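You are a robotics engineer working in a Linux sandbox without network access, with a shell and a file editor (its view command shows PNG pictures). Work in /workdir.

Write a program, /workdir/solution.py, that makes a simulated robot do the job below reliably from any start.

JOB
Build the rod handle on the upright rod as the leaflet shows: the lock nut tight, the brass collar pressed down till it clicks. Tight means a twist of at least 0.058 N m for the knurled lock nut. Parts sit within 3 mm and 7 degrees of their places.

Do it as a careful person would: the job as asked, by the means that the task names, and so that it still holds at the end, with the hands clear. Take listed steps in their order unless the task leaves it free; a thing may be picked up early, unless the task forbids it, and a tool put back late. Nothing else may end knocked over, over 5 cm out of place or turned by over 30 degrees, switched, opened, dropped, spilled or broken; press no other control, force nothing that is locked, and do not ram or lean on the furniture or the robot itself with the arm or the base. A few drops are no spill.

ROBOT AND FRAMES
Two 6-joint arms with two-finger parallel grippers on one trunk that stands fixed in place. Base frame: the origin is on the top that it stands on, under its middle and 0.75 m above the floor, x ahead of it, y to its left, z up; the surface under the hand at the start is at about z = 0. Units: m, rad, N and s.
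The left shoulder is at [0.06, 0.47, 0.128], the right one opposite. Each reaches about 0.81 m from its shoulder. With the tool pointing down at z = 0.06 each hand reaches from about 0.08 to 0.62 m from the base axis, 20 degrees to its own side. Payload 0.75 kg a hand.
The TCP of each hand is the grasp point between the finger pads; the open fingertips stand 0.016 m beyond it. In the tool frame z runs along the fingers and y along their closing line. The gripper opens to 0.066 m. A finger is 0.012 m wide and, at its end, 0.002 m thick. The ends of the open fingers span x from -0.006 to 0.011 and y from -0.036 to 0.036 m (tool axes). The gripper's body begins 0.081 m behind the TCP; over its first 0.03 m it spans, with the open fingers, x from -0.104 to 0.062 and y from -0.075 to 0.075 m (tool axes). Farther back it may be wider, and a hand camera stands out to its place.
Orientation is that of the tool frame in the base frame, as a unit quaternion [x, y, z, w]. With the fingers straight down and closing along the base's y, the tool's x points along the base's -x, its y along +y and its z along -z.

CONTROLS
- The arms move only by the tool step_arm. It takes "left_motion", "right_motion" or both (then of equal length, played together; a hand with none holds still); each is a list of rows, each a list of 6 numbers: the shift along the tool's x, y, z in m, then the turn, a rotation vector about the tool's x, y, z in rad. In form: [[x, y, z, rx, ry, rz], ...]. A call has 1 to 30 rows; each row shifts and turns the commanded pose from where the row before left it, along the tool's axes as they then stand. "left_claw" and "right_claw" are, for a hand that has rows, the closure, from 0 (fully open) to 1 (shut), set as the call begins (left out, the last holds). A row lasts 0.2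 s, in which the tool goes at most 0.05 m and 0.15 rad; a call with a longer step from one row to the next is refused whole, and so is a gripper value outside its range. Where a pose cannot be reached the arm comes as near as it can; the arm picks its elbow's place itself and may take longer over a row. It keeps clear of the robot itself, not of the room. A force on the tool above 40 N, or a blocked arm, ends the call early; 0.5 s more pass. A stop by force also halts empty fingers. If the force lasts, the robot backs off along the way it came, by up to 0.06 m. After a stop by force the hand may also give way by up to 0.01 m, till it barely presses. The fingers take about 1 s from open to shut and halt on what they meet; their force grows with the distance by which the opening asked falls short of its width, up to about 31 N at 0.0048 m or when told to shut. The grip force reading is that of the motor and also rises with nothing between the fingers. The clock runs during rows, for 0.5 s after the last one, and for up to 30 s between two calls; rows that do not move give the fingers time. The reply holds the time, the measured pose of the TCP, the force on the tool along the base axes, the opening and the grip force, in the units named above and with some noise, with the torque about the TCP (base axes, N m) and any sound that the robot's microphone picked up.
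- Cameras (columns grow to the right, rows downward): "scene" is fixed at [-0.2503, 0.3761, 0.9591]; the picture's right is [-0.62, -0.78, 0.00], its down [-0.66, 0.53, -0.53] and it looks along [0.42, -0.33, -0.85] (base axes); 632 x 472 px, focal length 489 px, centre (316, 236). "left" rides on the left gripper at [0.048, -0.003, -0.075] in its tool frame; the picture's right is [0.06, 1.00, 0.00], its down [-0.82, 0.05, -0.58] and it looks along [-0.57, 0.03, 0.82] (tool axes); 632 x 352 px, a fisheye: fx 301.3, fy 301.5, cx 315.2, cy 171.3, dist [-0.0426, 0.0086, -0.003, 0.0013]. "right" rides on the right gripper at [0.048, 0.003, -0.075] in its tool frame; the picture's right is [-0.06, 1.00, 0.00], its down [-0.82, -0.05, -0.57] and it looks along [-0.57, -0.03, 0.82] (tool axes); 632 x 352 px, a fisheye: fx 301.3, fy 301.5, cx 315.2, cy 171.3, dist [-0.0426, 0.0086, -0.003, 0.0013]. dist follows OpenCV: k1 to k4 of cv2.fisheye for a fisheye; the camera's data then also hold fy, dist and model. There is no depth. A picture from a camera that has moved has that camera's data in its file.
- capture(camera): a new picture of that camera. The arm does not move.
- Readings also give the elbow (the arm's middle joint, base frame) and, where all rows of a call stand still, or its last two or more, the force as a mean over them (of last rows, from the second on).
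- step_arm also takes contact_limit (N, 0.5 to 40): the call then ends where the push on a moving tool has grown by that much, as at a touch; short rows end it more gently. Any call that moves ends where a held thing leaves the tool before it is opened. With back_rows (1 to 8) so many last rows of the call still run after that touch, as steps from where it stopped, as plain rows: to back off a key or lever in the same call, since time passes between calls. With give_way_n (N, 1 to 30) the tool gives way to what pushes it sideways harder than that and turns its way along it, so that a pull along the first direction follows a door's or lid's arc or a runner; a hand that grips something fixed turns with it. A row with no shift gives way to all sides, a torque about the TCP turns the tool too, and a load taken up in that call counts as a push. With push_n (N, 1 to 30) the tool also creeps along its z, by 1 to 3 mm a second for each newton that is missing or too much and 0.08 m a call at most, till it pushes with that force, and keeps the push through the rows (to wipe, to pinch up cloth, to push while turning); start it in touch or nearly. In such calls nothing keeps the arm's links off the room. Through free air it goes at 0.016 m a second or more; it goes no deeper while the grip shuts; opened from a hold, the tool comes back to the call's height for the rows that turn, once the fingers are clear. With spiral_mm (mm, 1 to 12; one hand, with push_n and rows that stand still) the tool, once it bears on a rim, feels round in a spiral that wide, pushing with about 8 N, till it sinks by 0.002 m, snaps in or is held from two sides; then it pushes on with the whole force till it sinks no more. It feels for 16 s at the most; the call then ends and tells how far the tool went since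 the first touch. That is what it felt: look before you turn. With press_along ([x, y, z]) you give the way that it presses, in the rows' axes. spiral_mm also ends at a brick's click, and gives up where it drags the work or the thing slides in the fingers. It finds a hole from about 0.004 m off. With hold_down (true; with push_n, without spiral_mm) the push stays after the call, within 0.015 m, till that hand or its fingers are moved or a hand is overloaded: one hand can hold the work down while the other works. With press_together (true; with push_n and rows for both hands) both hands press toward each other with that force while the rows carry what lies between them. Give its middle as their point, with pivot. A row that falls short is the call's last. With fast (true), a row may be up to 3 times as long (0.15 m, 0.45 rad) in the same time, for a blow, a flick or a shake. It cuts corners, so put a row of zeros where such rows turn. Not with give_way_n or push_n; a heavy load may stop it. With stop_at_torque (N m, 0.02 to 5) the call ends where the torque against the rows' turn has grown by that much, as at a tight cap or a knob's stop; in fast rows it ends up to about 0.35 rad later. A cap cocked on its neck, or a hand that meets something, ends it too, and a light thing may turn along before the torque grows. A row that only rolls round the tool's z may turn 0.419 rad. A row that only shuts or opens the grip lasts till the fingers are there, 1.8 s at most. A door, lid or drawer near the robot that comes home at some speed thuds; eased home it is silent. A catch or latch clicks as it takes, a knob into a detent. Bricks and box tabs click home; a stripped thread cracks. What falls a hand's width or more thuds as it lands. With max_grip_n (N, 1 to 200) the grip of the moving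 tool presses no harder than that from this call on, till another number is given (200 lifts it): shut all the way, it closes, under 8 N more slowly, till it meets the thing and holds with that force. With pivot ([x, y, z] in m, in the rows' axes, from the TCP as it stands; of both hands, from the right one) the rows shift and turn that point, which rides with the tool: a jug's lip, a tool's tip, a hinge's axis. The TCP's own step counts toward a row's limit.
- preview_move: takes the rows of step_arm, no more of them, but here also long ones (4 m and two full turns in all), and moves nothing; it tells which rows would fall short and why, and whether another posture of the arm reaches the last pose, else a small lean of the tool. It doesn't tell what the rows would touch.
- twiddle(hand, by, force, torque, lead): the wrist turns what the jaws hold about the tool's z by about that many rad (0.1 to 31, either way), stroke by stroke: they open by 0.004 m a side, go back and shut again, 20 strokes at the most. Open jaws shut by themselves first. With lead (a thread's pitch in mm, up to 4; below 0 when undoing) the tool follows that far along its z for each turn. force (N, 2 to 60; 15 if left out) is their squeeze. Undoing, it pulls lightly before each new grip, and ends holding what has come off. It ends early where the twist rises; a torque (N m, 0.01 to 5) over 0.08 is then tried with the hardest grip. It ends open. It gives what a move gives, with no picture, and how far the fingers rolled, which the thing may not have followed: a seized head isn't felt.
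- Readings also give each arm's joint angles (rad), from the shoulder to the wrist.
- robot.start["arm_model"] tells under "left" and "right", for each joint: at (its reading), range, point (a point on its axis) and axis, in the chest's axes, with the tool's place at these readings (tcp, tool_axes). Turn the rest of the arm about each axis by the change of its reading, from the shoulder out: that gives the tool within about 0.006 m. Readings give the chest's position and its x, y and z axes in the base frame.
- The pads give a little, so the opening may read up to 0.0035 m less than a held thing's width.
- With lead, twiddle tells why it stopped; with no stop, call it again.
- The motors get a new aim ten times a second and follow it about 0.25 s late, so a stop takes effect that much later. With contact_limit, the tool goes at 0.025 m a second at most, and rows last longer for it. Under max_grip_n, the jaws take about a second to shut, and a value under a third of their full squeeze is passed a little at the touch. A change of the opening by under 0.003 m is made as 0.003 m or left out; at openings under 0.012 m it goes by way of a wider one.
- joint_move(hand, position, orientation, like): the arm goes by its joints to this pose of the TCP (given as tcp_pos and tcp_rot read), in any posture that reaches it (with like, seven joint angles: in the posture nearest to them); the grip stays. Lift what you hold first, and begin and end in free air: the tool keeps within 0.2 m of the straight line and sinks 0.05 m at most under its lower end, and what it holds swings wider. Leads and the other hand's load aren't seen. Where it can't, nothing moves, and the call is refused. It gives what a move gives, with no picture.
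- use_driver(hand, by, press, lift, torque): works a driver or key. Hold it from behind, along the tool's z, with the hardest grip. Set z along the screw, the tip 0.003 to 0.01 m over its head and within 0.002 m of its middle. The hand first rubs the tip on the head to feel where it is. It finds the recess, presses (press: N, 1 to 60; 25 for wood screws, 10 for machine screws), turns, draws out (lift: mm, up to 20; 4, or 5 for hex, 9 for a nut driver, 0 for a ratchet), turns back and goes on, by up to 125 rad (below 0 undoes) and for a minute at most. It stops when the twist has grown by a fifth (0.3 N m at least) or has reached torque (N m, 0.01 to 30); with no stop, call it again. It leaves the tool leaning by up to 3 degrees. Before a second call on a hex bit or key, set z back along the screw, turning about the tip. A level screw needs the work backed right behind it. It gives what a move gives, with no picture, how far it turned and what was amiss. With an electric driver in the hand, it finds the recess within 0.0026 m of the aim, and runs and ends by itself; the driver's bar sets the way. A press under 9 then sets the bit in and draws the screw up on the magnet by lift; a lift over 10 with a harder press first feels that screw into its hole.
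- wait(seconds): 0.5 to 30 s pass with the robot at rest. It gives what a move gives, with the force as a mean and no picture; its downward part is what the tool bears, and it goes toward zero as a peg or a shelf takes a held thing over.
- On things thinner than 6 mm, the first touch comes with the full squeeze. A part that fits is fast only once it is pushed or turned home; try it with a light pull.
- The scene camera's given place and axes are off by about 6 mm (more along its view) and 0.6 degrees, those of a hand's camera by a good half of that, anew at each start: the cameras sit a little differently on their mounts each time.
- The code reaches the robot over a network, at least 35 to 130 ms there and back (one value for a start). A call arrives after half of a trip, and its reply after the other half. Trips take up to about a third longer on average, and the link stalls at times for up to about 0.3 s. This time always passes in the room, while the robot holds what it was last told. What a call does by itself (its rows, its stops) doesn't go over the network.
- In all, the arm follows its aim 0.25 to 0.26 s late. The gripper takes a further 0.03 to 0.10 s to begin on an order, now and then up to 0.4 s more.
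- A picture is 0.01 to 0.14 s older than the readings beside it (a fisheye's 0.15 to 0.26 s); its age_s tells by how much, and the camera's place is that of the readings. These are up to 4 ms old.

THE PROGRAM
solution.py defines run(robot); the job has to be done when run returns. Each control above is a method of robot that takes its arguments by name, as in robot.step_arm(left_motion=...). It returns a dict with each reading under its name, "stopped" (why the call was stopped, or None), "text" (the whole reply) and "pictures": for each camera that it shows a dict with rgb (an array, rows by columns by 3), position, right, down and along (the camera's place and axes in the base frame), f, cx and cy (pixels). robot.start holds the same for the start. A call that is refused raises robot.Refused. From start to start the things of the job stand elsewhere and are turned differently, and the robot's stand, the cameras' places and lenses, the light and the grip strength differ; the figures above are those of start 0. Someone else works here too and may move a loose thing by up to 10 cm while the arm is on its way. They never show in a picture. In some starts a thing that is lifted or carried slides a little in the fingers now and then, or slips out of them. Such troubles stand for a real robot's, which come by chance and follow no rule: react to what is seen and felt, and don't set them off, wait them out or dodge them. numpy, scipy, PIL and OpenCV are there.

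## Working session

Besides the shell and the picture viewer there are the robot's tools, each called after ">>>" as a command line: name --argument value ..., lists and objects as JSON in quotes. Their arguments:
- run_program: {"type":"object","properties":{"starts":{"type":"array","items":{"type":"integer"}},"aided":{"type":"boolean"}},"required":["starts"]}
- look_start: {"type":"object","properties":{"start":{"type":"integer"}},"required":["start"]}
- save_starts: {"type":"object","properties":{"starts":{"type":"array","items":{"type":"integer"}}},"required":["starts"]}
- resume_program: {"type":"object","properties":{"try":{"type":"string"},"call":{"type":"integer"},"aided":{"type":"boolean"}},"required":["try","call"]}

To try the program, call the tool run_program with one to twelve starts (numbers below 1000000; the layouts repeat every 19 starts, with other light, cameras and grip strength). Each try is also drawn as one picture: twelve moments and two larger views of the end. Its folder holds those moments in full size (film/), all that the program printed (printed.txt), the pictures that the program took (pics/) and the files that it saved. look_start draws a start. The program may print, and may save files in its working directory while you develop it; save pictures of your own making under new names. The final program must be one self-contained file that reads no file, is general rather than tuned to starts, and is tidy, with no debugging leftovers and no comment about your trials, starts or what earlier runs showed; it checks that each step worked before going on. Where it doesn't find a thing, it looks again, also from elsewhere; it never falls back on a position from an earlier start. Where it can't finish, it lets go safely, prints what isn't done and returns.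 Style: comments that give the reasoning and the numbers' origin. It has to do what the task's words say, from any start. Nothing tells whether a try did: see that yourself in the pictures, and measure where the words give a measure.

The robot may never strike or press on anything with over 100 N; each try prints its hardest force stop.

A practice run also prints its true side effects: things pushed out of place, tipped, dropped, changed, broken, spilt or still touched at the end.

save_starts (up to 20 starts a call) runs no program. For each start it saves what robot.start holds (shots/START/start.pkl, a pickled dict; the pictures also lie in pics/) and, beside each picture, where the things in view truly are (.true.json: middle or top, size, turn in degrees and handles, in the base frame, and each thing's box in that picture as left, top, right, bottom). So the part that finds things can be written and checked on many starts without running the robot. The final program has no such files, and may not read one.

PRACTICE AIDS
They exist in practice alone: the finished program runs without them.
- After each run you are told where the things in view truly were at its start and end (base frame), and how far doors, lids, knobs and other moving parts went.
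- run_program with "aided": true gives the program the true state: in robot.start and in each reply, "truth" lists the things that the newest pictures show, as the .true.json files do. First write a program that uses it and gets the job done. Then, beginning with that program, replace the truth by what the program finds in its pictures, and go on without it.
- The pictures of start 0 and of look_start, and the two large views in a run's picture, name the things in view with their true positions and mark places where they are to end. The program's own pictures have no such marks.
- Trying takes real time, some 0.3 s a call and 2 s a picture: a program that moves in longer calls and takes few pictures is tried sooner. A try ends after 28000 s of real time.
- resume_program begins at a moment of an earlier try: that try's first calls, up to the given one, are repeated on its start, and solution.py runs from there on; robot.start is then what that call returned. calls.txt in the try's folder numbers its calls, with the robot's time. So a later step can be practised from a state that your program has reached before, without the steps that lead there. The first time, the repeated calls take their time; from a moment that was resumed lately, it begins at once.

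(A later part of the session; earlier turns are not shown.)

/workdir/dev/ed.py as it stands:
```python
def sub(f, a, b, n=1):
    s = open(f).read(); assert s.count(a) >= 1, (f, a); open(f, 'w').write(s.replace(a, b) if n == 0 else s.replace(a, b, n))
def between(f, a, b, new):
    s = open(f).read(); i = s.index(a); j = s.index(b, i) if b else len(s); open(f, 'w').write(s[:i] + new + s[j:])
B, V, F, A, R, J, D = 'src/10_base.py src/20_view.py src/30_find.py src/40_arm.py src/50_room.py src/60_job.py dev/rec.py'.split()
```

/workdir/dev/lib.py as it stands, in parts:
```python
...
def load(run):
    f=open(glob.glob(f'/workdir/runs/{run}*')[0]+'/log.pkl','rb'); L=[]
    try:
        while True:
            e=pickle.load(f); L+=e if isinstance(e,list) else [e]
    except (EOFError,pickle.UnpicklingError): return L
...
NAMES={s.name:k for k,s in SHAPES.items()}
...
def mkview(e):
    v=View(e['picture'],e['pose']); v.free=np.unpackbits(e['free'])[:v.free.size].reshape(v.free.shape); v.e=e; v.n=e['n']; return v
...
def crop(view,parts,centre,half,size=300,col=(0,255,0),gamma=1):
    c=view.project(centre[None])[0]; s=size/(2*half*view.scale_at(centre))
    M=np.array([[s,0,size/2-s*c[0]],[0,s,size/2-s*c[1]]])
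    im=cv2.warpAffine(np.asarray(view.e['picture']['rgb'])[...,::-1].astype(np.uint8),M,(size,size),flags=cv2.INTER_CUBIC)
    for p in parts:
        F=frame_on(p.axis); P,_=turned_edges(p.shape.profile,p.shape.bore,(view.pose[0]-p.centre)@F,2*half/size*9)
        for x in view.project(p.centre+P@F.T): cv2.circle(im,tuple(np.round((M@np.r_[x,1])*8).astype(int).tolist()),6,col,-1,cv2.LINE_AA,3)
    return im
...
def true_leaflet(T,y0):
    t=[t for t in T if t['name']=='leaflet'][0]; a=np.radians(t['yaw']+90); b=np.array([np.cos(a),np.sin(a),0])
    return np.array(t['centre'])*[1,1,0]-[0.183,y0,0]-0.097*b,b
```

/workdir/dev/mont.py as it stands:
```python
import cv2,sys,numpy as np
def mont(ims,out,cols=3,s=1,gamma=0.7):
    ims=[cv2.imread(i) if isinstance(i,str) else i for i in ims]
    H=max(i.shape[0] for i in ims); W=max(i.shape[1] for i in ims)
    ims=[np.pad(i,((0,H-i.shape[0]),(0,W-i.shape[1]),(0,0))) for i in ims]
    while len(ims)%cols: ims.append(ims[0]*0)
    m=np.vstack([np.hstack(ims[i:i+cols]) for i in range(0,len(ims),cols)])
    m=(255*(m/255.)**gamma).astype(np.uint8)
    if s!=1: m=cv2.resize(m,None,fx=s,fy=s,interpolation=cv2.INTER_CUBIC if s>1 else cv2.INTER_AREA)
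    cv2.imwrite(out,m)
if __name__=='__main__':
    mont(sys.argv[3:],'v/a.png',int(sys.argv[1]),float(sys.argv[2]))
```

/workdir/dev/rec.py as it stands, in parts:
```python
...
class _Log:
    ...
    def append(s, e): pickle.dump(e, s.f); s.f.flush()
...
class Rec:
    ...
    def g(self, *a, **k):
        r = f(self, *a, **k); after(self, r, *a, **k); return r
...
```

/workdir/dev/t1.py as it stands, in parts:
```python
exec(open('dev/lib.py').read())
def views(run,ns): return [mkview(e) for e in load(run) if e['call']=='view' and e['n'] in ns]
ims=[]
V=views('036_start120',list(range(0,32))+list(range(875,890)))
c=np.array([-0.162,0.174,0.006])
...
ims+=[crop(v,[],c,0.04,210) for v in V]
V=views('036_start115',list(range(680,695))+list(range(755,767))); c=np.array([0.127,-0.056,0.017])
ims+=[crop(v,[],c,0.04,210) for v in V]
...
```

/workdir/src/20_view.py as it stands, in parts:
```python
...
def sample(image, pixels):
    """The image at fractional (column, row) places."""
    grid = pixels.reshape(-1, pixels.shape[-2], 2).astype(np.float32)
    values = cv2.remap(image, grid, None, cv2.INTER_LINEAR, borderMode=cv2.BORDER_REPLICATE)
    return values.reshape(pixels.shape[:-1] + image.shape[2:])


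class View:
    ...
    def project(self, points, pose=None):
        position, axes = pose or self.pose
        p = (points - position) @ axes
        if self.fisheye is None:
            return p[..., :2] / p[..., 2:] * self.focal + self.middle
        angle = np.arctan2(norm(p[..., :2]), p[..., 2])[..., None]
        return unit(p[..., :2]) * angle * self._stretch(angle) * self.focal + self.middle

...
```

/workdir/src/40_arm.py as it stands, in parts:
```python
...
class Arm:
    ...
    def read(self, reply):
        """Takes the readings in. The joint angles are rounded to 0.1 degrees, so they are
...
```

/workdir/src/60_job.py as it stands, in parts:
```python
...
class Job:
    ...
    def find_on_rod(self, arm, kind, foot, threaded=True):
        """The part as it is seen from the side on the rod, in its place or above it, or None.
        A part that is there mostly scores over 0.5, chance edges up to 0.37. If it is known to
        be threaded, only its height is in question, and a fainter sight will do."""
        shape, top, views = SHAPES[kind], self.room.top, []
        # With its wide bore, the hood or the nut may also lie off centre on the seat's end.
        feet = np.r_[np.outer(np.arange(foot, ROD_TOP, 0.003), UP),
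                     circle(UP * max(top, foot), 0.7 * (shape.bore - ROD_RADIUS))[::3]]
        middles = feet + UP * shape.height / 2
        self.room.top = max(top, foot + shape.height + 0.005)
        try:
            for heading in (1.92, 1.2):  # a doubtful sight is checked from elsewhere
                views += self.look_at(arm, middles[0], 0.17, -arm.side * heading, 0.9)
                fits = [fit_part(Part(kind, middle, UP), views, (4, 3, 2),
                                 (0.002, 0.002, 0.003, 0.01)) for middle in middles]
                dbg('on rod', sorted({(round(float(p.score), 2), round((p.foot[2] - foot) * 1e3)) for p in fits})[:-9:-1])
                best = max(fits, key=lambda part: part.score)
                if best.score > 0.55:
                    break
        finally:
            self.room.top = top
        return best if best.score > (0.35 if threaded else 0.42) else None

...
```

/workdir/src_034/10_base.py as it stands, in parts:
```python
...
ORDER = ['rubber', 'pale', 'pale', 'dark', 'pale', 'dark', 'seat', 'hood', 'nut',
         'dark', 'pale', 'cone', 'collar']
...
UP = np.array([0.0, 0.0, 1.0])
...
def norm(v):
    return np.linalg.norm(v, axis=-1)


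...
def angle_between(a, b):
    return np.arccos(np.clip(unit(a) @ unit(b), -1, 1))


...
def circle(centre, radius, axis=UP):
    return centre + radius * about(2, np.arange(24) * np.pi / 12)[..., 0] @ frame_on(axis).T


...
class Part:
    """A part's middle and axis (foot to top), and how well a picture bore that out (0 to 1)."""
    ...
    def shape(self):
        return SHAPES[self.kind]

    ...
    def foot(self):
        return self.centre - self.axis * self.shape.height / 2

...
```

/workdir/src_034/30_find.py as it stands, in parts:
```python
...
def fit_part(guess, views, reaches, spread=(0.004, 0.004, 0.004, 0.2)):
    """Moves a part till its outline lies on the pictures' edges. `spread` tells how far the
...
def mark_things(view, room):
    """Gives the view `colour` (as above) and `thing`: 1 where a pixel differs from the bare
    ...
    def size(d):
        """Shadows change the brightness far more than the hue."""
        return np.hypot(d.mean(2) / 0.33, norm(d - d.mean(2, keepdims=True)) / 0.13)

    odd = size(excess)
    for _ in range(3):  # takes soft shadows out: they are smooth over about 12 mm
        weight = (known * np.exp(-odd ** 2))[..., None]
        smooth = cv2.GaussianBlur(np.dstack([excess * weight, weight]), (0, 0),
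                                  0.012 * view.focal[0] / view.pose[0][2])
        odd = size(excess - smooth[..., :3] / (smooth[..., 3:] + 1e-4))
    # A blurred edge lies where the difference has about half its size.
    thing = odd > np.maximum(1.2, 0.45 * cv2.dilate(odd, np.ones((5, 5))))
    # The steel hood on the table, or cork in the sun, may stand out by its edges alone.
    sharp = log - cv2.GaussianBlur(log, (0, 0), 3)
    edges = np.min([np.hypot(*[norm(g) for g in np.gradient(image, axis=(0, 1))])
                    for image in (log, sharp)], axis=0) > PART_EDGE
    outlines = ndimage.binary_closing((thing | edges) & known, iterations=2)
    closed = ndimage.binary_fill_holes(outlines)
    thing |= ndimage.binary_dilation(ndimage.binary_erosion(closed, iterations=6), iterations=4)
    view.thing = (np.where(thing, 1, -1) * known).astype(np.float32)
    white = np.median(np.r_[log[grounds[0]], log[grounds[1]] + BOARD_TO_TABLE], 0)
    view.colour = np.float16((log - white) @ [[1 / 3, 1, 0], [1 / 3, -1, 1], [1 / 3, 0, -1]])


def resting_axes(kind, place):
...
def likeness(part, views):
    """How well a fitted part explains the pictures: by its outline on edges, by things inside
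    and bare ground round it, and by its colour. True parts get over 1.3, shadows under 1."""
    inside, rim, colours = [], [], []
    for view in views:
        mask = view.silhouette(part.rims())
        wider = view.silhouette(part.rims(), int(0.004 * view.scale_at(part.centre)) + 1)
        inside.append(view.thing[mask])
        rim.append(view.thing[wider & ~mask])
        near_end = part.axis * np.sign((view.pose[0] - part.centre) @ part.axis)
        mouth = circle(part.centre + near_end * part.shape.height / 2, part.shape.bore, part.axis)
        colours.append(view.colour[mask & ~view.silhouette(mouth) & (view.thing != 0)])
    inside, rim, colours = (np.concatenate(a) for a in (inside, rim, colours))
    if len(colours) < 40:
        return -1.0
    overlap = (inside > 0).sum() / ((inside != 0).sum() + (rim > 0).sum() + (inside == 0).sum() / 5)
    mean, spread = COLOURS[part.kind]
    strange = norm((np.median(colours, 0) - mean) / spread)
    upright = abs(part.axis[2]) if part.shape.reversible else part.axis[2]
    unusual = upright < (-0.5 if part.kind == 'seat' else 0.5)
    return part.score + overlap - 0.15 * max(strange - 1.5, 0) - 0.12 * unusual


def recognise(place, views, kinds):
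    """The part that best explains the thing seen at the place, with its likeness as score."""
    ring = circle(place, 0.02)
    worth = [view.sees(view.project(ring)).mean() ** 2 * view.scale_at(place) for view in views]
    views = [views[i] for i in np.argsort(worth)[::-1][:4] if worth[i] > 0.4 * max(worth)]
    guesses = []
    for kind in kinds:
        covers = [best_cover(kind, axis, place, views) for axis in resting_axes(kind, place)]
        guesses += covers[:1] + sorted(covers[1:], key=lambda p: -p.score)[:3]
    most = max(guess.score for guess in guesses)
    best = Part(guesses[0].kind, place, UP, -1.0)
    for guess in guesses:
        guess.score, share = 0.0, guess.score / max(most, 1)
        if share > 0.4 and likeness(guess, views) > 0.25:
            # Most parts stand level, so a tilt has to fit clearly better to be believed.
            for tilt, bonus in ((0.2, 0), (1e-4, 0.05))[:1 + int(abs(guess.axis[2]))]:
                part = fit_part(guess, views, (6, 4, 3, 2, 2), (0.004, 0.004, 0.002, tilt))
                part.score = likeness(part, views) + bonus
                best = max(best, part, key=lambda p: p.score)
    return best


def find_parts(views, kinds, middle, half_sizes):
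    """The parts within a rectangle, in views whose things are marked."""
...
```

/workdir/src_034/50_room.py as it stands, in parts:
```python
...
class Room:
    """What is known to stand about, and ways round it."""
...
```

View /workdir/v/a.png

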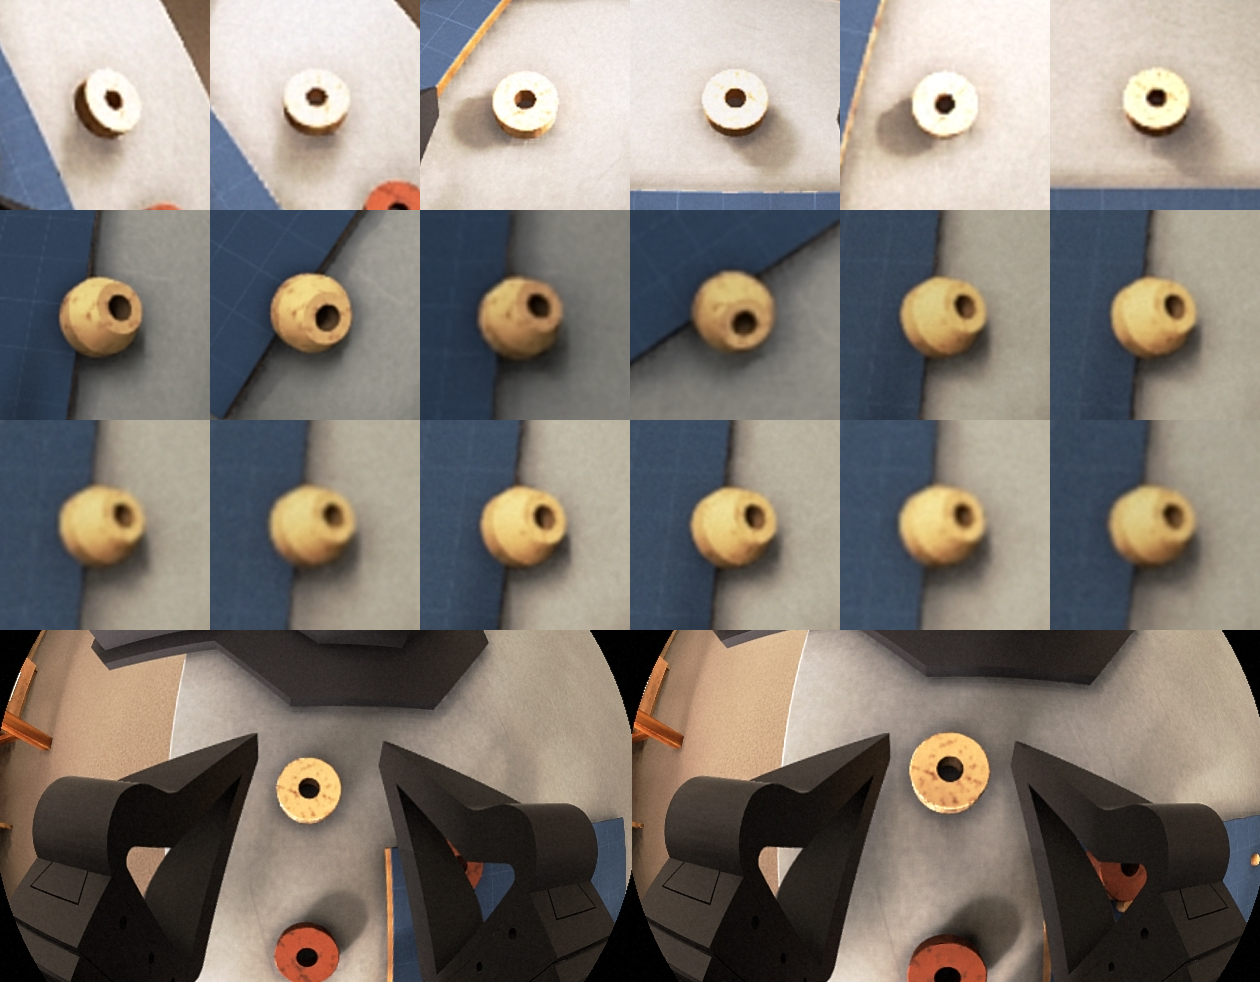

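```bash
cd /workdir; cat > dev/t2.py <<'E'
exec(open('dev/lib.py').read())
def views(run,ns): return [mkview(e) for e in load(run) if e['call']=='view' and e['n'] in ns]
src=open('src/30_find.py').read()
src=src.replace("    return part.score + overlap","    if SHOW and part.score>0 and part.kind in('pale','cone'): print('   ',part.kind,(part.centre*1e3).round(1),part.axis.round(2),'edge %.2f overlap %.2f strange %.1f'%(part.score,overlap,strange),np.median(colours,0))\n    return part.score + overlap")
src=src.replace("    most = max(guess","    print('place',place,[(g.kind,g.axis.round(1),g.centre.round(3),round(g.score)) for g in guesses if g.kind=='cone'])\n    most = max(guess")
exec(src); SHOW=1
for run,ns,c in (('036_start120',range(0,60),[-0.162,0.174,0.006]),('036_start120',[876,880],[-0.162,0.174,0.006]),('036_start120',range(932,939),[0.129,-0.235,0.016]),('036_start115',range(680,689),[0.127,-0.056,0.017])):
    V=views(run,ns); room=Room(V[0].e['base']); room.top=V[0].e['top']; room.leaflet=(np.array([0.2,-0.25,0]),np.array([1.,0,0]))
    for v in V: mark_things(v,room)
    print(run,ns); print([(p.kind,p.score) for p in find_parts(V,sorted(set(ORDER)),np.array(c),(0.03,0.03))])
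E
python3 dev/t2.py | cut -c1-420
```

```text
036_start120 range(0, 60)
place [-0.154  0.18   0.008] [('cone', array([0., 0., 1.]), array([-0.16 ,  0.178,  0.01 ]), 186), ('cone', array([-0.9,  0.5,  0. ]), array([-0.154,  0.18 ,  0.015]), 21), ('cone', array([ 0.9, -0.5, -0. ]), array([-0.152,  0.178,  0.015]), 7), ('cone', array([-1., -0., -0.]), array([-0.156,  0.18 ,  0.015]), 7)]
    cone [-162.6  175.9    9.7] [0.06 0.37 0.93] edge 0.38 overlap 0.44 strange 3.0 [ 0.4336 -0.0391 -0.0164]
    cone [-163.4  173.8   11. ] [-0. -0.  1.] edge 0.34 overlap 0.41 strange 3.1 [ 0.435  -0.0452 -0.0263]
place [-0.164  0.172  0.008] [('cone', array([0., 0., 1.]), array([-0.16 ,  0.176,  0.01 ]), 313), ('cone', array([-0.9,  0.5,  0. ]), array([-0.154,  0.18 ,  0.015]), 104), ('cone', array([ 0.9, -0.5, -0. ]), array([-0.152,  0.176,  0.015]), 71), ('cone', array([-1., -0., -0.]), array([-0.156,  0.178,  0.015]), 70)]
    cone [-163.6  173.5   11. ] [-0.1  -0.06  0.99] edge 0.37 overlap 0.45 strange 3.1 [ 0.4307 -0.0446 -0.0214]
    cone [-163.4  173.7   11.3] [-0. -0.  1.] edge 0.33 overlap 0.44 strange 3.1 [ 0.434  -0.0486 -0.0304]
    pale [-162.7  173.8    7.1] [ 0.   -0.02  1.  ] edge 0.80 overlap 0.46 strange 3.3 [ 0.4375 -0.0593 -0.0432]
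    pale [-162.7  173.8    7.1] [ 0. -0.  1.] edge 0.79 overlap 0.46 strange 3.3 [ 0.4375 -0.0599 -0.0452]
place [-0.152  0.168  0.008] [('cone', array([0., 0., 1.]), array([-0.16 ,  0.176,  0.01 ]), 276), ('cone', array([-0.9,  0.5,  0. ]), array([-0.154,  0.178,  0.015]), 101), ('cone', array([ 0.9, -0.5, -0. ]), array([-0.152,  0.178,  0.015]), 72), ('cone', array([-1., -0., -0.]), array([-0.156,  0.18 ,  0.015]), 72)]
    cone [-163.6  173.5   11. ] [-0.1  -0.06  0.99] edge 0.37 overlap 0.45 strange 3.1 [ 0.4307 -0.0446 -0.0214]
    cone [-163.4  173.7   11.3] [-0. -0.  1.] edge 0.33 overlap 0.44 strange 3.1 [ 0.434  -0.0486 -0.0304]
    pale [-162.7  173.8    7.2] [ 0.01 -0.02  1.  ] edge 0.80 overlap 0.45 strange 3.3 [ 0.437  -0.0598 -0.0455]
    pale [-162.6  173.8    7.2] [ 0. -0.  1.] edge 0.79 overlap 0.46 strange 3.3 [ 0.437  -0.0597 -0.045 ]
place [-0.166  0.184  0.008] [('cone', array([0., 0., 1.]), array([-0.16 ,  0.178,  0.01 ]), 195), ('cone', array([-0.9,  0.5,  0. ]), array([-0.154,  0.18 ,  0.015]), 36), ('cone', array([-0.5,  0.9,  0. ]), array([-0.154,  0.182,  0.015]), 28), ('cone', array([-1., -0., -0.]), array([-0.154,  0.18 ,  0.015]), 2)]
    cone [-162.6  175.9    9.7] [0.06 0.37 0.93] edge 0.38 overlap 0.44 strange 3.0 [ 0.4336 -0.0391 -0.0164]
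    cone [-163.4  173.8   11. ] [-0. -0.  1.] edge 0.34 overlap 0.41 strange 3.1 [ 0.435  -0.0452 -0.0263]
    pale [-162.7  173.8    7.3] [ 0.01 -0.03  1.  ] edge 0.78 overlap 0.42 strange 3.3 [ 0.4382 -0.0558 -0.0426]
    pale [-162.7  173.7    7.2] [ 0. -0.  1.] edge 0.77 overlap 0.42 strange 3.3 [ 0.4373 -0.0555 -0.0428]
place [-0.154  0.192  0.008] [('cone', array([0., 0., 1.]), array([-0.158,  0.18 ,  0.01 ]), -24), ('cone', array([0., 1., 0.]), array([-0.154,  0.18 ,  0.015]), -94), ('cone', array([-0.9,  0.5,  0. ]), array([-0.154,  0.18 ,  0.015]), -110), ('cone', array([-1., -0., -0.]), array([-0.156,  0.18 ,  0.015]), -110)]
place [-0.142  0.176  0.008] [('cone', array([0., 0., 1.]), array([-0.154,  0.178,  0.01 ]), -359), ('cone', array([ 0.9, -0.5, -0. ]), array([-0.154,  0.18 ,  0.015]), -251), ('cone', array([0., 1., 0.]), array([-0.154,  0.182,  0.015]), -301), ('cone', array([-1., -0., -0.]), array([-0.154,  0.18 ,  0.015]), -324)]
[]
036_start120 [876, 880]
place [-0.15   0.188  0.008] [('cone', array([0., 0., 1.]), array([-0.156,  0.182,  0.01 ]), -34), ('cone', array([-0., -1., -0.]), array([-0.156,  0.184,  0.015]), -482), ('cone', array([-0.9, -0.5, -0. ]), array([-0.156,  0.186,  0.015]), -507), ('cone', array([-1., -0., -0.]), array([-0.156,  0.186,  0.015]), -585)]
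[]
036_start120 range(932, 939)
place [ 0.131 -0.237  0.008] [('cone', array([0., 0., 1.]), array([ 0.129, -0.237,  0.02 ]), 4119), ('cone', array([-0.6, -0. , -0.8]), array([ 0.127, -0.239,  0.016]), 4268), ('cone', array([-0.4, -0. , -0.9]), array([ 0.127, -0.239,  0.017]), 4232), ('cone', array([0.6, 0. , 0.8]), array([ 0.131, -0.237,  0.017]), 4032)]
    cone [ 127.6 -235.6   20.4] [ 0.11 -0.06  0.99] edge 0.37 overlap 0.73 strange 1.2 [0.0867 0.2391 0.3508]
    cone [ 126.7 -234.9   19.2] [-0. -0.  1.] edge 0.38 overlap 0.73 strange 1.2 [0.0726 0.2406 0.3499]
    cone [ 124.7 -236.3   14.6] [-0.54  0.08 -0.84] edge 0.34 overlap 0.76 strange 1.2 [0.0564 0.2308 0.3484]
    cone [ 125.2 -236.5   15.5] [-0.37  0.02 -0.93] edge 0.38 overlap 0.77 strange 1.1 [0.0407 0.2301 0.345 ]
    cone [ 130.2 -235.2   16.7] [ 0.68 -0.12  0.72] edge 0.40 overlap 0.76 strange 1.2 [0.0976 0.2299 0.3513]
    pale [ 127.  -235.2   14.9] [ 0.11 -0.1   0.99] edge 0.43 overlap 0.76 strange 1.2 [0.0654 0.2356 0.3477]
    pale [ 127.2 -235.2   13.7] [ 0. -0.  1.] edge 0.40 overlap 0.75 strange 1.2 [0.0602 0.2355 0.3474]
    pale [ 126.7 -234.4   12. ] [ 0.4  -0.07  0.91] edge 0.48 overlap 0.77 strange 1.2 [0.0734 0.2322 0.3489]
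    pale [ 126.6 -234.3   11.5] [ 0.39 -0.06  0.92] edge 0.48 overlap 0.76 strange 1.2 [0.0744 0.2334 0.3494]
    pale [ 127.9 -238.9   20.3] [-0.1   0.99 -0.05] edge 0.23 overlap 0.66 strange 1.2 [0.0495 0.242  0.3462]
[('pale', np.float64(1.2475923680382464))]
036_start115 range(680, 689)
place [ 0.129 -0.058  0.008] [('cone', array([0., 0., 1.]), array([ 0.129, -0.06 ,  0.02 ]), 2411), ('cone', array([-0., -0., -1.]), array([ 0.127, -0.062,  0.02 ]), 2577), ('cone', array([-0.4, -0. , -0.9]), array([ 0.125, -0.06 ,  0.018]), 2468), ('cone', array([ 0.5, -0.9, -0. ]), array([ 0.131, -0.066,  0.023]), 2462)]
    cone [129.8 -61.9  19.7] [-0.01 -0.03  1.  ] edge 0.28 overlap 0.72 strange 1.1 [-0.3425  0.1163  0.2869]
    cone [129.9 -61.6  19.4] [ 0. -0.  1.] edge 0.26 overlap 0.72 strange 1.1 [-0.3303  0.1157  0.289 ]
    cone [127.5 -60.8  19.5] [ 0.08  0.03 -1.  ] edge 0.51 overlap 0.77 strange 0.6 [0.0526 0.1277 0.3213]
    cone [126.9 -61.   19.4] [ 0.  0. -1.] edge 0.49 overlap 0.77 strange 0.6 [0.0439 0.1278 0.3213]
    cone [124.7 -58.3  17.4] [-0.27  0.07 -0.96] edge 0.39 overlap 0.75 strange 0.6 [0.0741 0.1298 0.3267]
    cone [131.  -66.8  22.7] [ 0.43 -0.9  -0.11] edge 0.29 overlap 0.77 strange 0.9 [-0.1638  0.127   0.3254]
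    pale [126.7 -57.8  17.3] [-0.06 -0.14  0.99] edge 0.43 overlap 0.75 strange 0.6 [0.0526 0.1305 0.3262]
    pale [126.5 -58.4  17.7] [-0. -0.  1.] edge 0.39 overlap 0.76 strange 0.6 [0.0364 0.1277 0.3223]
    pale [126.  -55.   13.8] [ 0.46 -0.17  0.87] edge 0.54 overlap 0.75 strange 0.6 [0.0889 0.1274 0.3242]
    pale [125.9 -54.6  12.8] [ 0.45 -0.17  0.88] edge 0.53 overlap 0.75 strange 0.6 [0.0912 0.1278 0.326 ]
    pale [126.8 -59.3  22.6] [-0.08  0.98 -0.17] edge 0.37 overlap 0.77 strange 0.6 [0.1129 0.1203 0.3262]
place [ 0.131 -0.07   0.008] [('cone', array([0., 0., 1.]), array([ 0.129, -0.062,  0.02 ]), 328), ('cone', array([-0.4, -0. , -0.9]), array([ 0.127, -0.064,  0.017]), 366), ('cone', array([1., 0., 0.]), array([ 0.133, -0.062,  0.015]), 353), ('cone', array([ 0.5, -0.9, -0. ]), array([ 0.131, -0.066,  0.023]), 350)]
[('pale', np.float64(1.2885587845466064))]
```

```bash
cd /workdir; cat > dev/t3.py <<'E'
exec(open('dev/lib.py').read())
def views(run,ns): return [mkview(e) for e in load(run) if e['call']=='view' and e['n'] in ns]
V=views('036_start120',[21,24,27,876,880,884,889]); c=np.array([-0.162,0.174,0.0127])
room=Room(V[0].e['base']); rows=[[],[]]
for v in V:
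    room.top=v.e['top']; room.leaflet=(np.array([0.2,-0.25,0]),np.array([1.,0,0])); mark_things(v,room)
    print(v.n,np.median(sample(v.image,v.project(circle(c,0.011))),0).round(),np.percentile(sample(v.image,v.project(circle(c,0.024))),70,axis=0).round(),v.image.max((0,1)).round())
    rows[0].append(crop(v,[],c,0.05,180))
    v.e=dict(v.e,picture=dict(rgb=np.dstack([(v.thing+1)*127]*3))); rows[1].append(crop(v,[],c,0.05,180))
cv2.imwrite('v/a.png',np.vstack([np.hstack(r) for r in rows]))
E
python3 dev/t3.py
cat > dev/mkb.py <<'E'
exec(open('dev/lib.py').read())
import re
os.makedirs('bench',exist_ok=True); k=0
for d in sorted(glob.glob('runs/02[46]*')+glob.glob('runs/03[0126]*')):
    run=d.split('/')[1]; L={e['n']:e for e in load(run) if e['call']=='view'}
    if not L: continue
    origin=None; since=[]
    for e in L.values():
        for t in e['truth'] or []:
            if t['name']=='rod stand': origin=np.array(t['centre'])*[1,1,0]
        e['origin']=origin
    leaf=[t for e in L.values() for t in e['truth'] or [] if t['name']=='leaflet']
    if not leaf: continue
    for line in open(d+'/debug.txt'):
        m=re.match(r'\[(\d+) \S+ \S+\] +(\w+)',line)
        if not m: continue
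        n,w=int(m[1]),m[2]
        if w=='look': since.append(n)
        elif w=='stock' and since:
            E=[L[i] for i in since]; T=[]
            for e in E[::-1]:
                for t in e['truth']:
                    c=np.array(t['centre'])-E[-1]['origin']
                    if t['name'] in NAMES and norm(c[:2])>0.02 and all(norm(c-u[1])>0.01 for u in T): T.append((NAMES[t['name']],c,t['tilt']))
            for e in E: e['picture']['rgb']=np.asarray(e['picture']['rgb'],np.uint8)
            pickle.dump((E,T,true_leaflet(leaf,origin[1])),open(f'bench/{run}_{n}_{len(E)}.pkl','wb')); k+=1; since=[]
        elif w in('plan','CHECKPOINT','STACK','TROUBLE'): since=[]
print(k)
E
python3 dev/mkb.py; ls bench | sed 's/.*_//' | sort | uniq -c
```

```text
21 [253. 247. 236.] [232. 222. 212.] [255. 250. 243.]
24 [254. 251. 241.] [239. 230. 222.] [255. 254. 247.]
27 [254. 249. 238.] [238. 230. 224.] [255. 252. 247.]
876 [254. 253. 245.] [240. 229. 222.] [255. 255. 255.]
880 [247. 242. 237.] [232. 223. 215.] [255. 255. 254.]
884 [254. 254. 246.] [245. 232. 220.] [255. 255. 255.]
889 [255. 254. 211.] [218. 205. 191.] [255. 255. 255.]
663
      1 1.pkl
     83 18.pkl
    579 2.pkl
```

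View /workdir/v/a.png

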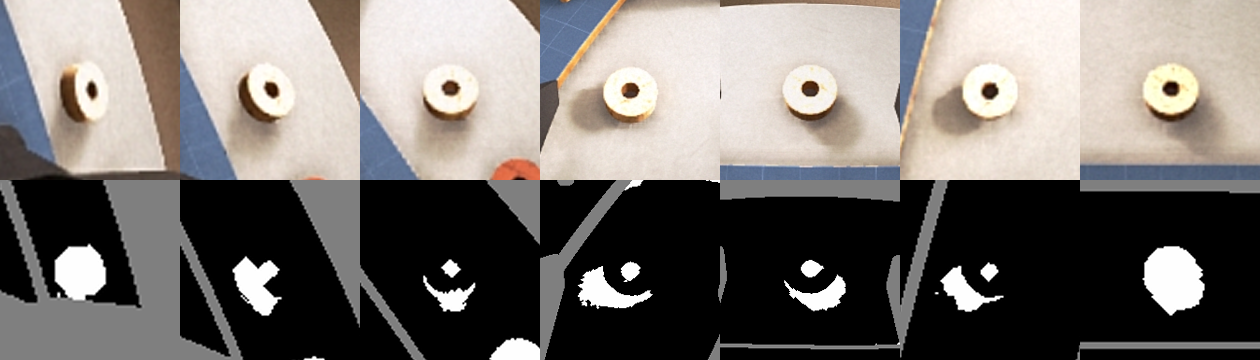

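```bash
cd /workdir; cat > dev/bn.py <<'E'
import os; os.environ['OMP_NUM_THREADS']='1'; os.environ['OPENBLAS_NUM_THREADS']='1'
exec(open('dev/lib.py').read())
cv2.setNumThreads(1)
import time
from multiprocessing import Pool
def one(path):
    E,T,leaf=pickle.load(open(path,'rb')); V=[mkview(e) for e in E]
    room=Room(E[0]['base']); room.top=E[0]['top']; room.leaflet=leaf
    if len(V)==2:
        if not T: return []
        d=lambda c: max(norm(v.project(c[None])[0]-v.middle+[0,42]) for v in V)
        t=min(T,key=lambda t:d(t[1]))
        if d(t[1])>40 or (ONLY and t[0] not in ONLY): return []
        mid,half,want=t[1],(0.05,0.05),[t]
    else: mid,half,want=(0.08,0),(0.31,0.52),T
    for v in V: mark_things(v,room)
    P=find_parts(V,sorted(set(ORDER)),mid,half); out=[]
    for k,c,tilt in want:
        p=min(P,key=lambda p:norm(p.centre-c),default=None)
        if p is None or norm(p.centre-c)>0.02: out.append((path,k,'MISS',0,0,0,tilt)); continue
        a=np.degrees(angle_between(p.axis,UP))
        if p.shape.reversible: a,tilt=min(a,180-a),min(tilt,180-tilt)
        out.append((path,k,p.kind,p.score,norm(p.centre-c)*1e3,abs(a-tilt),tilt))
    for p in P:
        if all(norm(p.centre-t[1])>0.02 for t in T): out.append((path,'NONE',p.kind,p.score,0,0,0))
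    return out
which=sys.argv[1]; ONLY=sys.argv[2:]
files=sorted(glob.glob(f'bench/*_{which}.pkl'))
if which=='18':
    seen={}
    for f in files[::-1]:
        if int(f.split('_')[2])<70: seen.setdefault(f.split('_')[1],f)
    files=sorted(seen.values())
t0=time.time()
with Pool(2) as P: R=[x for r in P.map(one,files,1) for x in r]
bad=[r for r in R if r[1]!=r[2] or r[4]>4.5 or r[5]>9]
for r in bad: print(r[0][6:-4],*r[1:3],np.round(r[3:],2))
ok=np.array([r[3:6] for r in R if r[1]==r[2]])
print(len(R),'bad',len(bad),'score pct',np.percentile(ok[:,0],[0,1,5,50]).round(2),'err',np.percentile(ok[:,1],[50,95]).round(2),'tilt',np.percentile(ok[:,2],[95,99]).round(1),'%.0fs'%(time.time()-t0))
E
python3 dev/bn.py 2
```

```text
024_start39_65_2 rubber MISS [0 0 0 0]
026_start39_1600_2 cone pale [ 1.19  7.27 67.   67.  ]
026_start39_934_2 cone pale [ 1.19  4.98  9.17 37.  ]
030_start58_626_2 cone pale [ 1.16  4.67  5.29 40.  ]
030_start58_632_2 cone pale [ 1.18  3.76 40.   40.  ]
030_start58_694_2 cone pale [ 1.2   3.95  7.77 40.  ]
030_start58_700_2 cone pale [ 1.18  3.48 40.   40.  ]
030_start58_765_2 cone pale [ 1.23  3.75  6.65 40.  ]
030_start58_771_2 cone pale [ 1.21  3.69 40.   40.  ]
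031_start72_108_2 pale MISS [0 0 0 0]
032_start59_308_2 pale pale [1.27 6.5  0.   0.  ]
032_start89_684_2 cone pale [ 1.3   5.05  6.21 23.  ]
036_start114_682_2 cone pale [ 1.29  4.57  7.55 32.  ]
036_start115_688_2 cone pale [ 1.28  4.75  8.3  37.  ]
036_start115_694_2 cone pale [ 1.24  3.74 37.   37.  ]
036_start115_760_2 cone pale [ 1.27  3.51  7.21 37.  ]
036_start115_766_2 cone pale [ 1.25  3.5  37.   37.  ]
036_start115_833_2 cone pale [ 1.24  3.47  6.62 37.  ]
036_start115_911_2 cone pale [ 1.22  3.91  6.81 37.  ]
036_start116_230_2 pale MISS [0 0 0 0]
036_start120_880_2 pale MISS [0 0 0 0]
036_start120_938_2 cone pale [ 1.25  4.75  6.09 30.  ]
553 bad 22 score pct [1.12 1.22 1.36 1.64] err [0.94 2.07] tilt [1.5 4.2] 518s
```

```bash
cd /workdir; python3 - <<'E'
exec(open('dev/ed.py').read())
sub(F,'''        guesses += covers[:1] + sorted(covers[1:], key=lambda p: -p.score)[:3]
''','''        # A cone's silhouette is round in any pose, so the usual poses are always kept.
        guesses += [cover for rank, cover in enumerate(sorted(covers, key=lambda p: -p.score))
                    if rank < 3 or cover.axis[2] > 0.5]
''')
E
python3 dev/bn.py 2 cone; python3 - <<'E'
exec(open('dev/ed.py').read())
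between(F,"    best = Part(guesses[0].kind, place, UP, -1.0)","def find_parts",'''
    def fitted(guess):
        """Most parts stand level, so a tilt has to fit clearly better to be believed."""
        parts = []
        for tilt, bonus in ((0.2, 0), (1e-4, 0.05))[:1 + int(abs(guess.axis[2]))]:
            parts.append(fit_part(guess, views, (6, 4, 3, 2, 2), (0.004, 0.004, 0.002, tilt)))
            parts[-1].score = likeness(parts[-1], views) + bonus
        return max(parts, key=lambda part: part.score)

    guesses = [Part(g.kind, g.centre, g.axis) for g in guesses if g.score > 0.4 * max(most, 1)]
    fits = sorted(((fitted(guess), guess) for guess in guesses if likeness(guess, views) > 0.25),
                  key=lambda pair: -pair[0].score)
    parts = [Part(kinds[0], place, UP, -1.0)] + [part for part, _ in fits]
    # A shadow draws the guesses some millimetres aside, so a middling fit is begun anew beside them.
    if fits and 0.9 < fits[0][0].score < 1.45:
        parts += [fitted(Part(guess.kind, centre, guess.axis))
                  for _, guess in fits[:8] for centre in circle(guess.centre, 0.004)[::6]]
    return max(parts, key=lambda part: part.score)


''')
E
python3 dev/bn.py 2 cone
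```

```text
026_start39_1600_2 cone pale [ 1.19  7.27 67.   67.  ]
56 bad 1 score pct [1.28 1.32 1.36 1.52] err [1.3  2.19] tilt [2.4 2.6] 53s
56 bad 0 score pct [1.2  1.24 1.36 1.52] err [1.3 2.3] tilt [2.5 2.9] 59s
```

```bash
cd /workdir; python3 - <<'E'
exec(open('dev/ed.py').read())
sub(F,'''        odd = size(excess - smooth[..., :3] / (smooth[..., 3:] + 1e-4))
''','''        beyond = excess - smooth[..., :3] / (smooth[..., 3:] + 1e-4)
        odd = size(beyond)
''')
sub(F,'''    # The steel hood on the table, or''','''    # Cork in the sun may wash out to white: its hue is lost, and it is brighter than it shows.
    washed_out = view.image[..., :2].min(2) > 238
    thing |= washed_out & (beyond.mean(2) > 0.05)
    # The steel hood on the table, or''')
sub(F,"# The steel hood on the table, or cork in the sun, may stand out by its edges alone.","# The steel hood on the table may stand out by its edges alone.")
sub(F,'''[1 / 3, -1, 1], [1 / 3, 0, -1]])
''','''[1 / 3, -1, 1], [1 / 3, 0, -1]])
    view.colour[washed_out, 1:] = np.nan
''')
sub(F,"    strange = norm((np.median(colours, 0) - mean) / spread)","    strange = norm(np.median(np.nan_to_num(colours - mean), 0) / spread)")
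sub(F,"    # A shadow draws the guesses some millimetres aside, so a middling fit is begun anew beside them.","    # Shadows draw the guesses some millimetres aside, so a middling fit is tried from beside them.")
E
python3 dev/t3.py >/dev/null; python3 dev/bn.py 2 > bn2.txt 2>&1; cat bn2.txt
```

```text
024_start39_65_2 rubber MISS [0 0 0 0]
026_start41_840_2 pale pale [ 1.11  7.07 90.   90.  ]
032_start59_214_2 pale pale [1.28 6.51 0.   0.  ]
032_start59_308_2 pale pale [1.27 6.5  0.   0.  ]
036_start116_230_2 pale MISS [0 0 0 0]
553 bad 5 score pct [1.11 1.26 1.4  1.64] err [0.95 2.22] tilt [1.6 3.4] 530s
```

View /workdir/v/a.png

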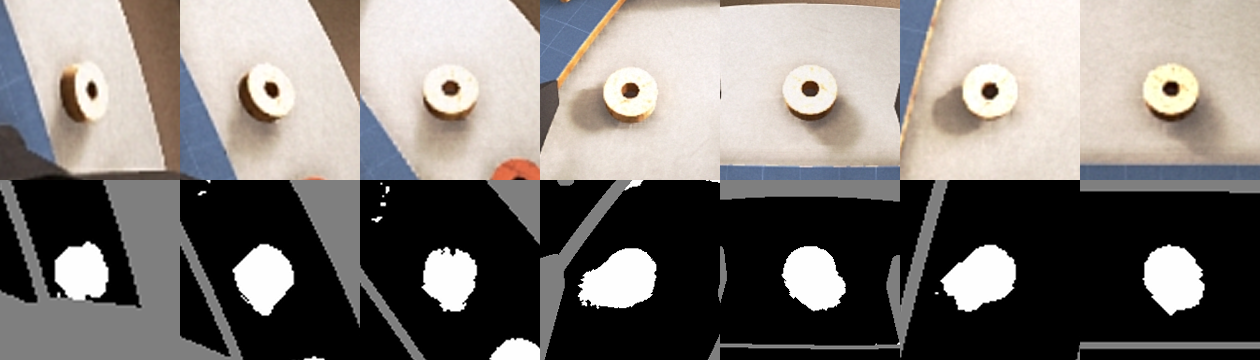

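```bash
cd /workdir; cat > dev/t4.py <<'E'
exec(open('dev/lib.py').read())
rows=[[],[]]
for f in sys.argv[1:]:
    E,T,leaf=pickle.load(open(f'bench/{f}.pkl','rb')); V=[mkview(e) for e in E]
    d=lambda c: max(norm(v.project(c[None])[0]-v.middle+[0,42]) for v in V)
    t=min(T,key=lambda t:d(t[1]))
    for r,v in zip(rows,V): r.append(crop(v,[],t[1],0.06,240))
cv2.imwrite('v/a.png',np.vstack([np.hstack(r) for r in rows]))
E
python3 dev/t4.py 024_start39_65_2 026_start41_840_2 032_start59_214_2 032_start59_308_2 036_start116_230_2; timeout 570 python3 dev/bn.py 18
```

```text
(no output)
```

View /workdir/v/a.png

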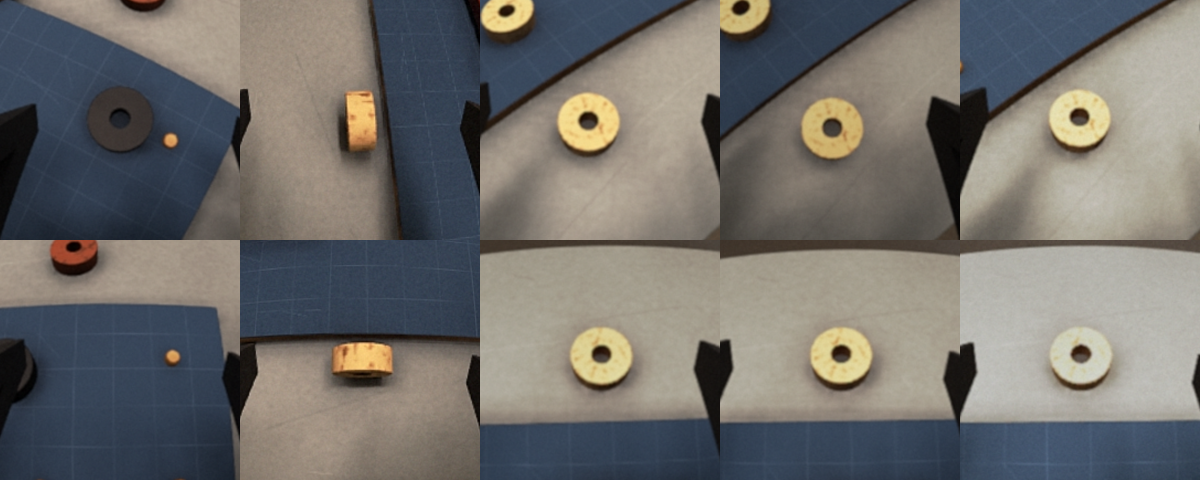

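```bash
cd /workdir; cat > dev/t5.py <<'E'
exec(open('dev/lib.py').read())
src=open('src/30_find.py').read()
src=src.replace("    return part.score + overlap","    OUT.append((part.score+overlap,part.kind,(part.centre*1e3).round(1),part.axis.round(2),'edge %.2f overlap %.2f strange %.1f'%(part.score,overlap,strange)))\n    return part.score + overlap")
exec(src); rows=[[],[]]
for f in sys.argv[1:]:
    E,T,leaf=pickle.load(open(f'bench/{f}.pkl','rb')); V=[mkview(e) for e in E]; OUT=[]
    d=lambda c: max(norm(v.project(c[None])[0]-v.middle+[0,42]) for v in V)
    t=min(T,key=lambda t:d(t[1])); room=Room(E[0]['base']); room.top=E[0]['top']; room.leaflet=leaf
    for v in V: mark_things(v,room)
    th=[v.thing.copy() for v in V]
    tp=fit_part(Part(t[0],t[1],UP if t[2]<45 else np.array([1.,0,0])),V,(3,2,2)); likeness(tp,V); print(f,t,[e['matches'] for e in E],'\n  true start',OUT.pop())
    P=find_parts(V,sorted(set(ORDER)),t[1],(0.05,0.05))
    for o in sorted(OUT,key=lambda o:-o[0])[:3]: print('   ',*o)
    for r,v,h in zip(rows,V,th):
        r.append(crop(v,P or [tp],t[1],0.03,160)); v.e=dict(v.e,picture=dict(rgb=np.dstack([(h+1)*127]*3))); r.append(crop(v,[],t[1],0.03,160))
cv2.imwrite('v/a.png',np.vstack([np.hstack(r) for r in rows]))
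E
python3 dev/t5.py 026_start41_840_2 032_start59_214_2 032_start59_308_2 036_start116_230_2
```

```text
026_start41_840_2 ('pale', array([0.135, 0.087, 0.014]), 90) [60, 35] 
  true start (np.float64(1.3701182121353233), 'pale', array([135. ,  87.5,  12.9]), array([ 1.  , -0.01, -0.02]), 'edge 0.66 overlap 0.71 strange 1.3')
    1.2254298217860824 cone [137.8  87.8  15.9] [-0.99  0.03  0.13] edge 0.50 overlap 0.73 strange 0.8
    1.2217159600518621 cone [137.9  87.9  16.1] [-0.99  0.03  0.13] edge 0.50 overlap 0.73 strange 0.8
    1.1961852935518666 cone [131.4  88.6  11.7] [-1.    0.01  0.02] edge 0.50 overlap 0.70 strange 1.2
032_start59_214_2 ('pale', array([-0.152,  0.226,  0.006]), 0) [5, 27] 
  true start (np.float64(1.168941041218168), 'pale', array([-153.1,  226.3,    5. ]), array([ 0.03, -0.  ,  1.  ]), 'edge 0.41 overlap 0.75 strange 1.0')
    1.235799764854525 pale [-150.   231.9    4.5] [-0.02  0.02  1.  ] edge 0.46 overlap 0.78 strange 0.8
    1.2302728318214764 pale [-150.   232.     4.4] [-0.  0.  1.] edge 0.45 overlap 0.78 strange 0.8
    1.1832131121725937 pale [-153.3  226.3    4.5] [ 0.03 -0.    1.  ] edge 0.43 overlap 0.75 strange 1.0
032_start59_308_2 ('pale', array([-0.152,  0.226,  0.006]), 0) [4, 30] 
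  true start (np.float64(1.2324719906283106), 'pale', array([-153.6,  226.4,    4.1]), array([0.03, 0.  , 1.  ]), 'edge 0.46 overlap 0.77 strange 0.9')
    1.2437642476172952 pale [-152.2  231.2    3. ] [-0.1   0.12  0.99] edge 0.45 overlap 0.79 strange 0.9
    1.2356277759188798 pale [-152.2  231.2    3.1] [-0.11  0.12  0.99] edge 0.45 overlap 0.79 strange 0.9
    1.22062534652844 pale [-153.4  226.4    4.5] [ 0.03 -0.01  1.  ] edge 0.44 overlap 0.78 strange 0.9
036_start116_230_2 ('pale', array([-0.152,  0.226,  0.006]), 0) [46, 33] 
  true start (np.float64(1.1188331380252117), 'pale', array([-152.7,  226.3,    5.9]), array([0.01, 0.02, 1.  ]), 'edge 0.62 overlap 0.50 strange 1.6')
    0.9394417781777197 cone [-152.7  226.1   12.4] [-0.06 -0.09  0.99] edge 0.43 overlap 0.51 strange 1.6
    0.9394417781772613 cone [-152.7  226.1   12.4] [-0.06 -0.09  0.99] edge 0.43 overlap 0.51 strange 1.6
    0.9168969990005037 cone [-152.6  226.3   12.7] [-0.06 -0.03  1.  ] edge 0.42 overlap 0.50 strange 1.6
```

View /workdir/v/a.png

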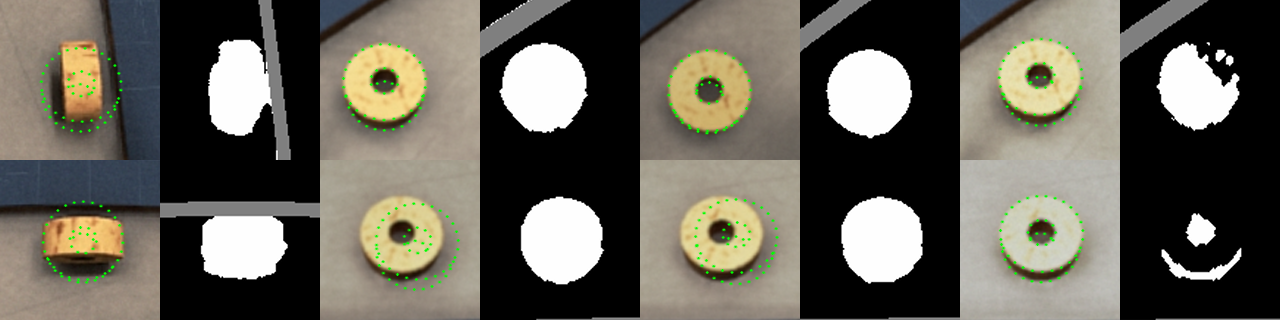

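```bash
cd /workdir; python3 - <<'E'
exec(open('dev/ed.py').read())
between(F,"        guesses += [cover for rank","    most = max(",'''        guesses += [cover for cover in covers if cover.axis[2] > 0.5]
        guesses += sorted(set(covers) - set(guesses), key=lambda part: -part.score)[:3]
''')
sub(F,"        guesses += sorted(set(covers) - set(guesses), key=lambda part: -part.score)[:3]","        guesses += sorted((c for c in covers if c not in guesses), key=lambda c: -c.score)[:3]")
sub(J,'''                best = max(fits, key=lambda part: part.score)
                if best.score > 0.55:
''','''                best = max(fits, key=lambda part: part.score)
                # A loose ring behind the rod can pass for one high up on it, but not in two views.
                if best.score > 0.55 and best.foot[2] < foot + 0.008:
''')
E
python3 dev/t5.py 026_start41_840_2 026_start39_1600_2; (python3 dev/bn.py 18 > bn18.txt 2>&1; python3 dev/bn.py 2 > bn2.txt 2>&1); cat bn18.txt bn2.txt
```

```text
026_start41_840_2 ('pale', array([0.135, 0.087, 0.014]), 90) [60, 35] 
  true start (np.float64(1.3701182121353233), 'pale', array([135. ,  87.5,  12.9]), array([ 1.  , -0.01, -0.02]), 'edge 0.66 overlap 0.71 strange 1.3')
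    1.3898603957324278 pale [135.1  87.7  12.8] [ 1.   -0.01 -0.02] edge 0.67 overlap 0.72 strange 1.3
    1.3807736691327022 pale [135.   88.5  12. ] [ 1.   -0.02 -0.02] edge 0.68 overlap 0.70 strange 1.3
    1.261491957488885 pale [133.9  87.5  14.3] [ 0.99 -0.02 -0.12] edge 0.57 overlap 0.69 strange 1.3
026_start39_1600_2 ('cone', array([ 0.172, -0.083,  0.013]), 113) [86, 82] 
  true start (np.float64(1.0099381201871893), 'cone', array([171.1, -81.6,  13.4]), array([ 1.  ,  0.02, -0.02]), 'edge 0.28 overlap 0.73 strange 1.1')
    1.3164279861471364 cone [172.  -81.9  14.7] [ 0.93  0.07 -0.35] edge 0.51 overlap 0.80 strange 1.0
    1.2125713436811993 cone [167.  -83.7  14.7] [-0.97 -0.24 -0.04] edge 0.47 overlap 0.74 strange 1.0
    1.2025513637635368 cone [171.1 -82.   15. ] [ 0.98 -0.03  0.22] edge 0.39 overlap 0.81 strange 1.0
Still running in the background as job /tmp/bash_jobs.1000/c915156a4c5f (pid 18977).
```

```bash
cd /workdir; cat bn18.txt bn2.txt
```

```text
030_start73_58_18 NONE rubber [1.11 0.   0.   0.  ]
031_start67_58_18 NONE rubber [1.11 0.   0.   0.  ]
031_start74_58_18 NONE rubber [1.15 0.   0.   0.  ]
036_start120_58_18 NONE rubber [1.14 0.   0.   0.  ]
036_start120_58_18 NONE rubber [1.11 0.   0.   0.  ]
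499 bad 5 score pct [1.21 1.34 1.42 1.63] err [0.71 1.38] tilt [0.9 2.3] 732s
024_start39_65_2 rubber MISS [0 0 0 0]
032_start59_214_2 pale pale [1.28 6.51 0.   0.  ]
032_start59_308_2 pale pale [1.27 6.5  0.   0.  ]
036_start116_230_2 pale MISS [0 0 0 0]
553 bad 4 score pct [1.2  1.27 1.4  1.64] err [0.95 2.19] tilt [1.6 2.9] 615s
```

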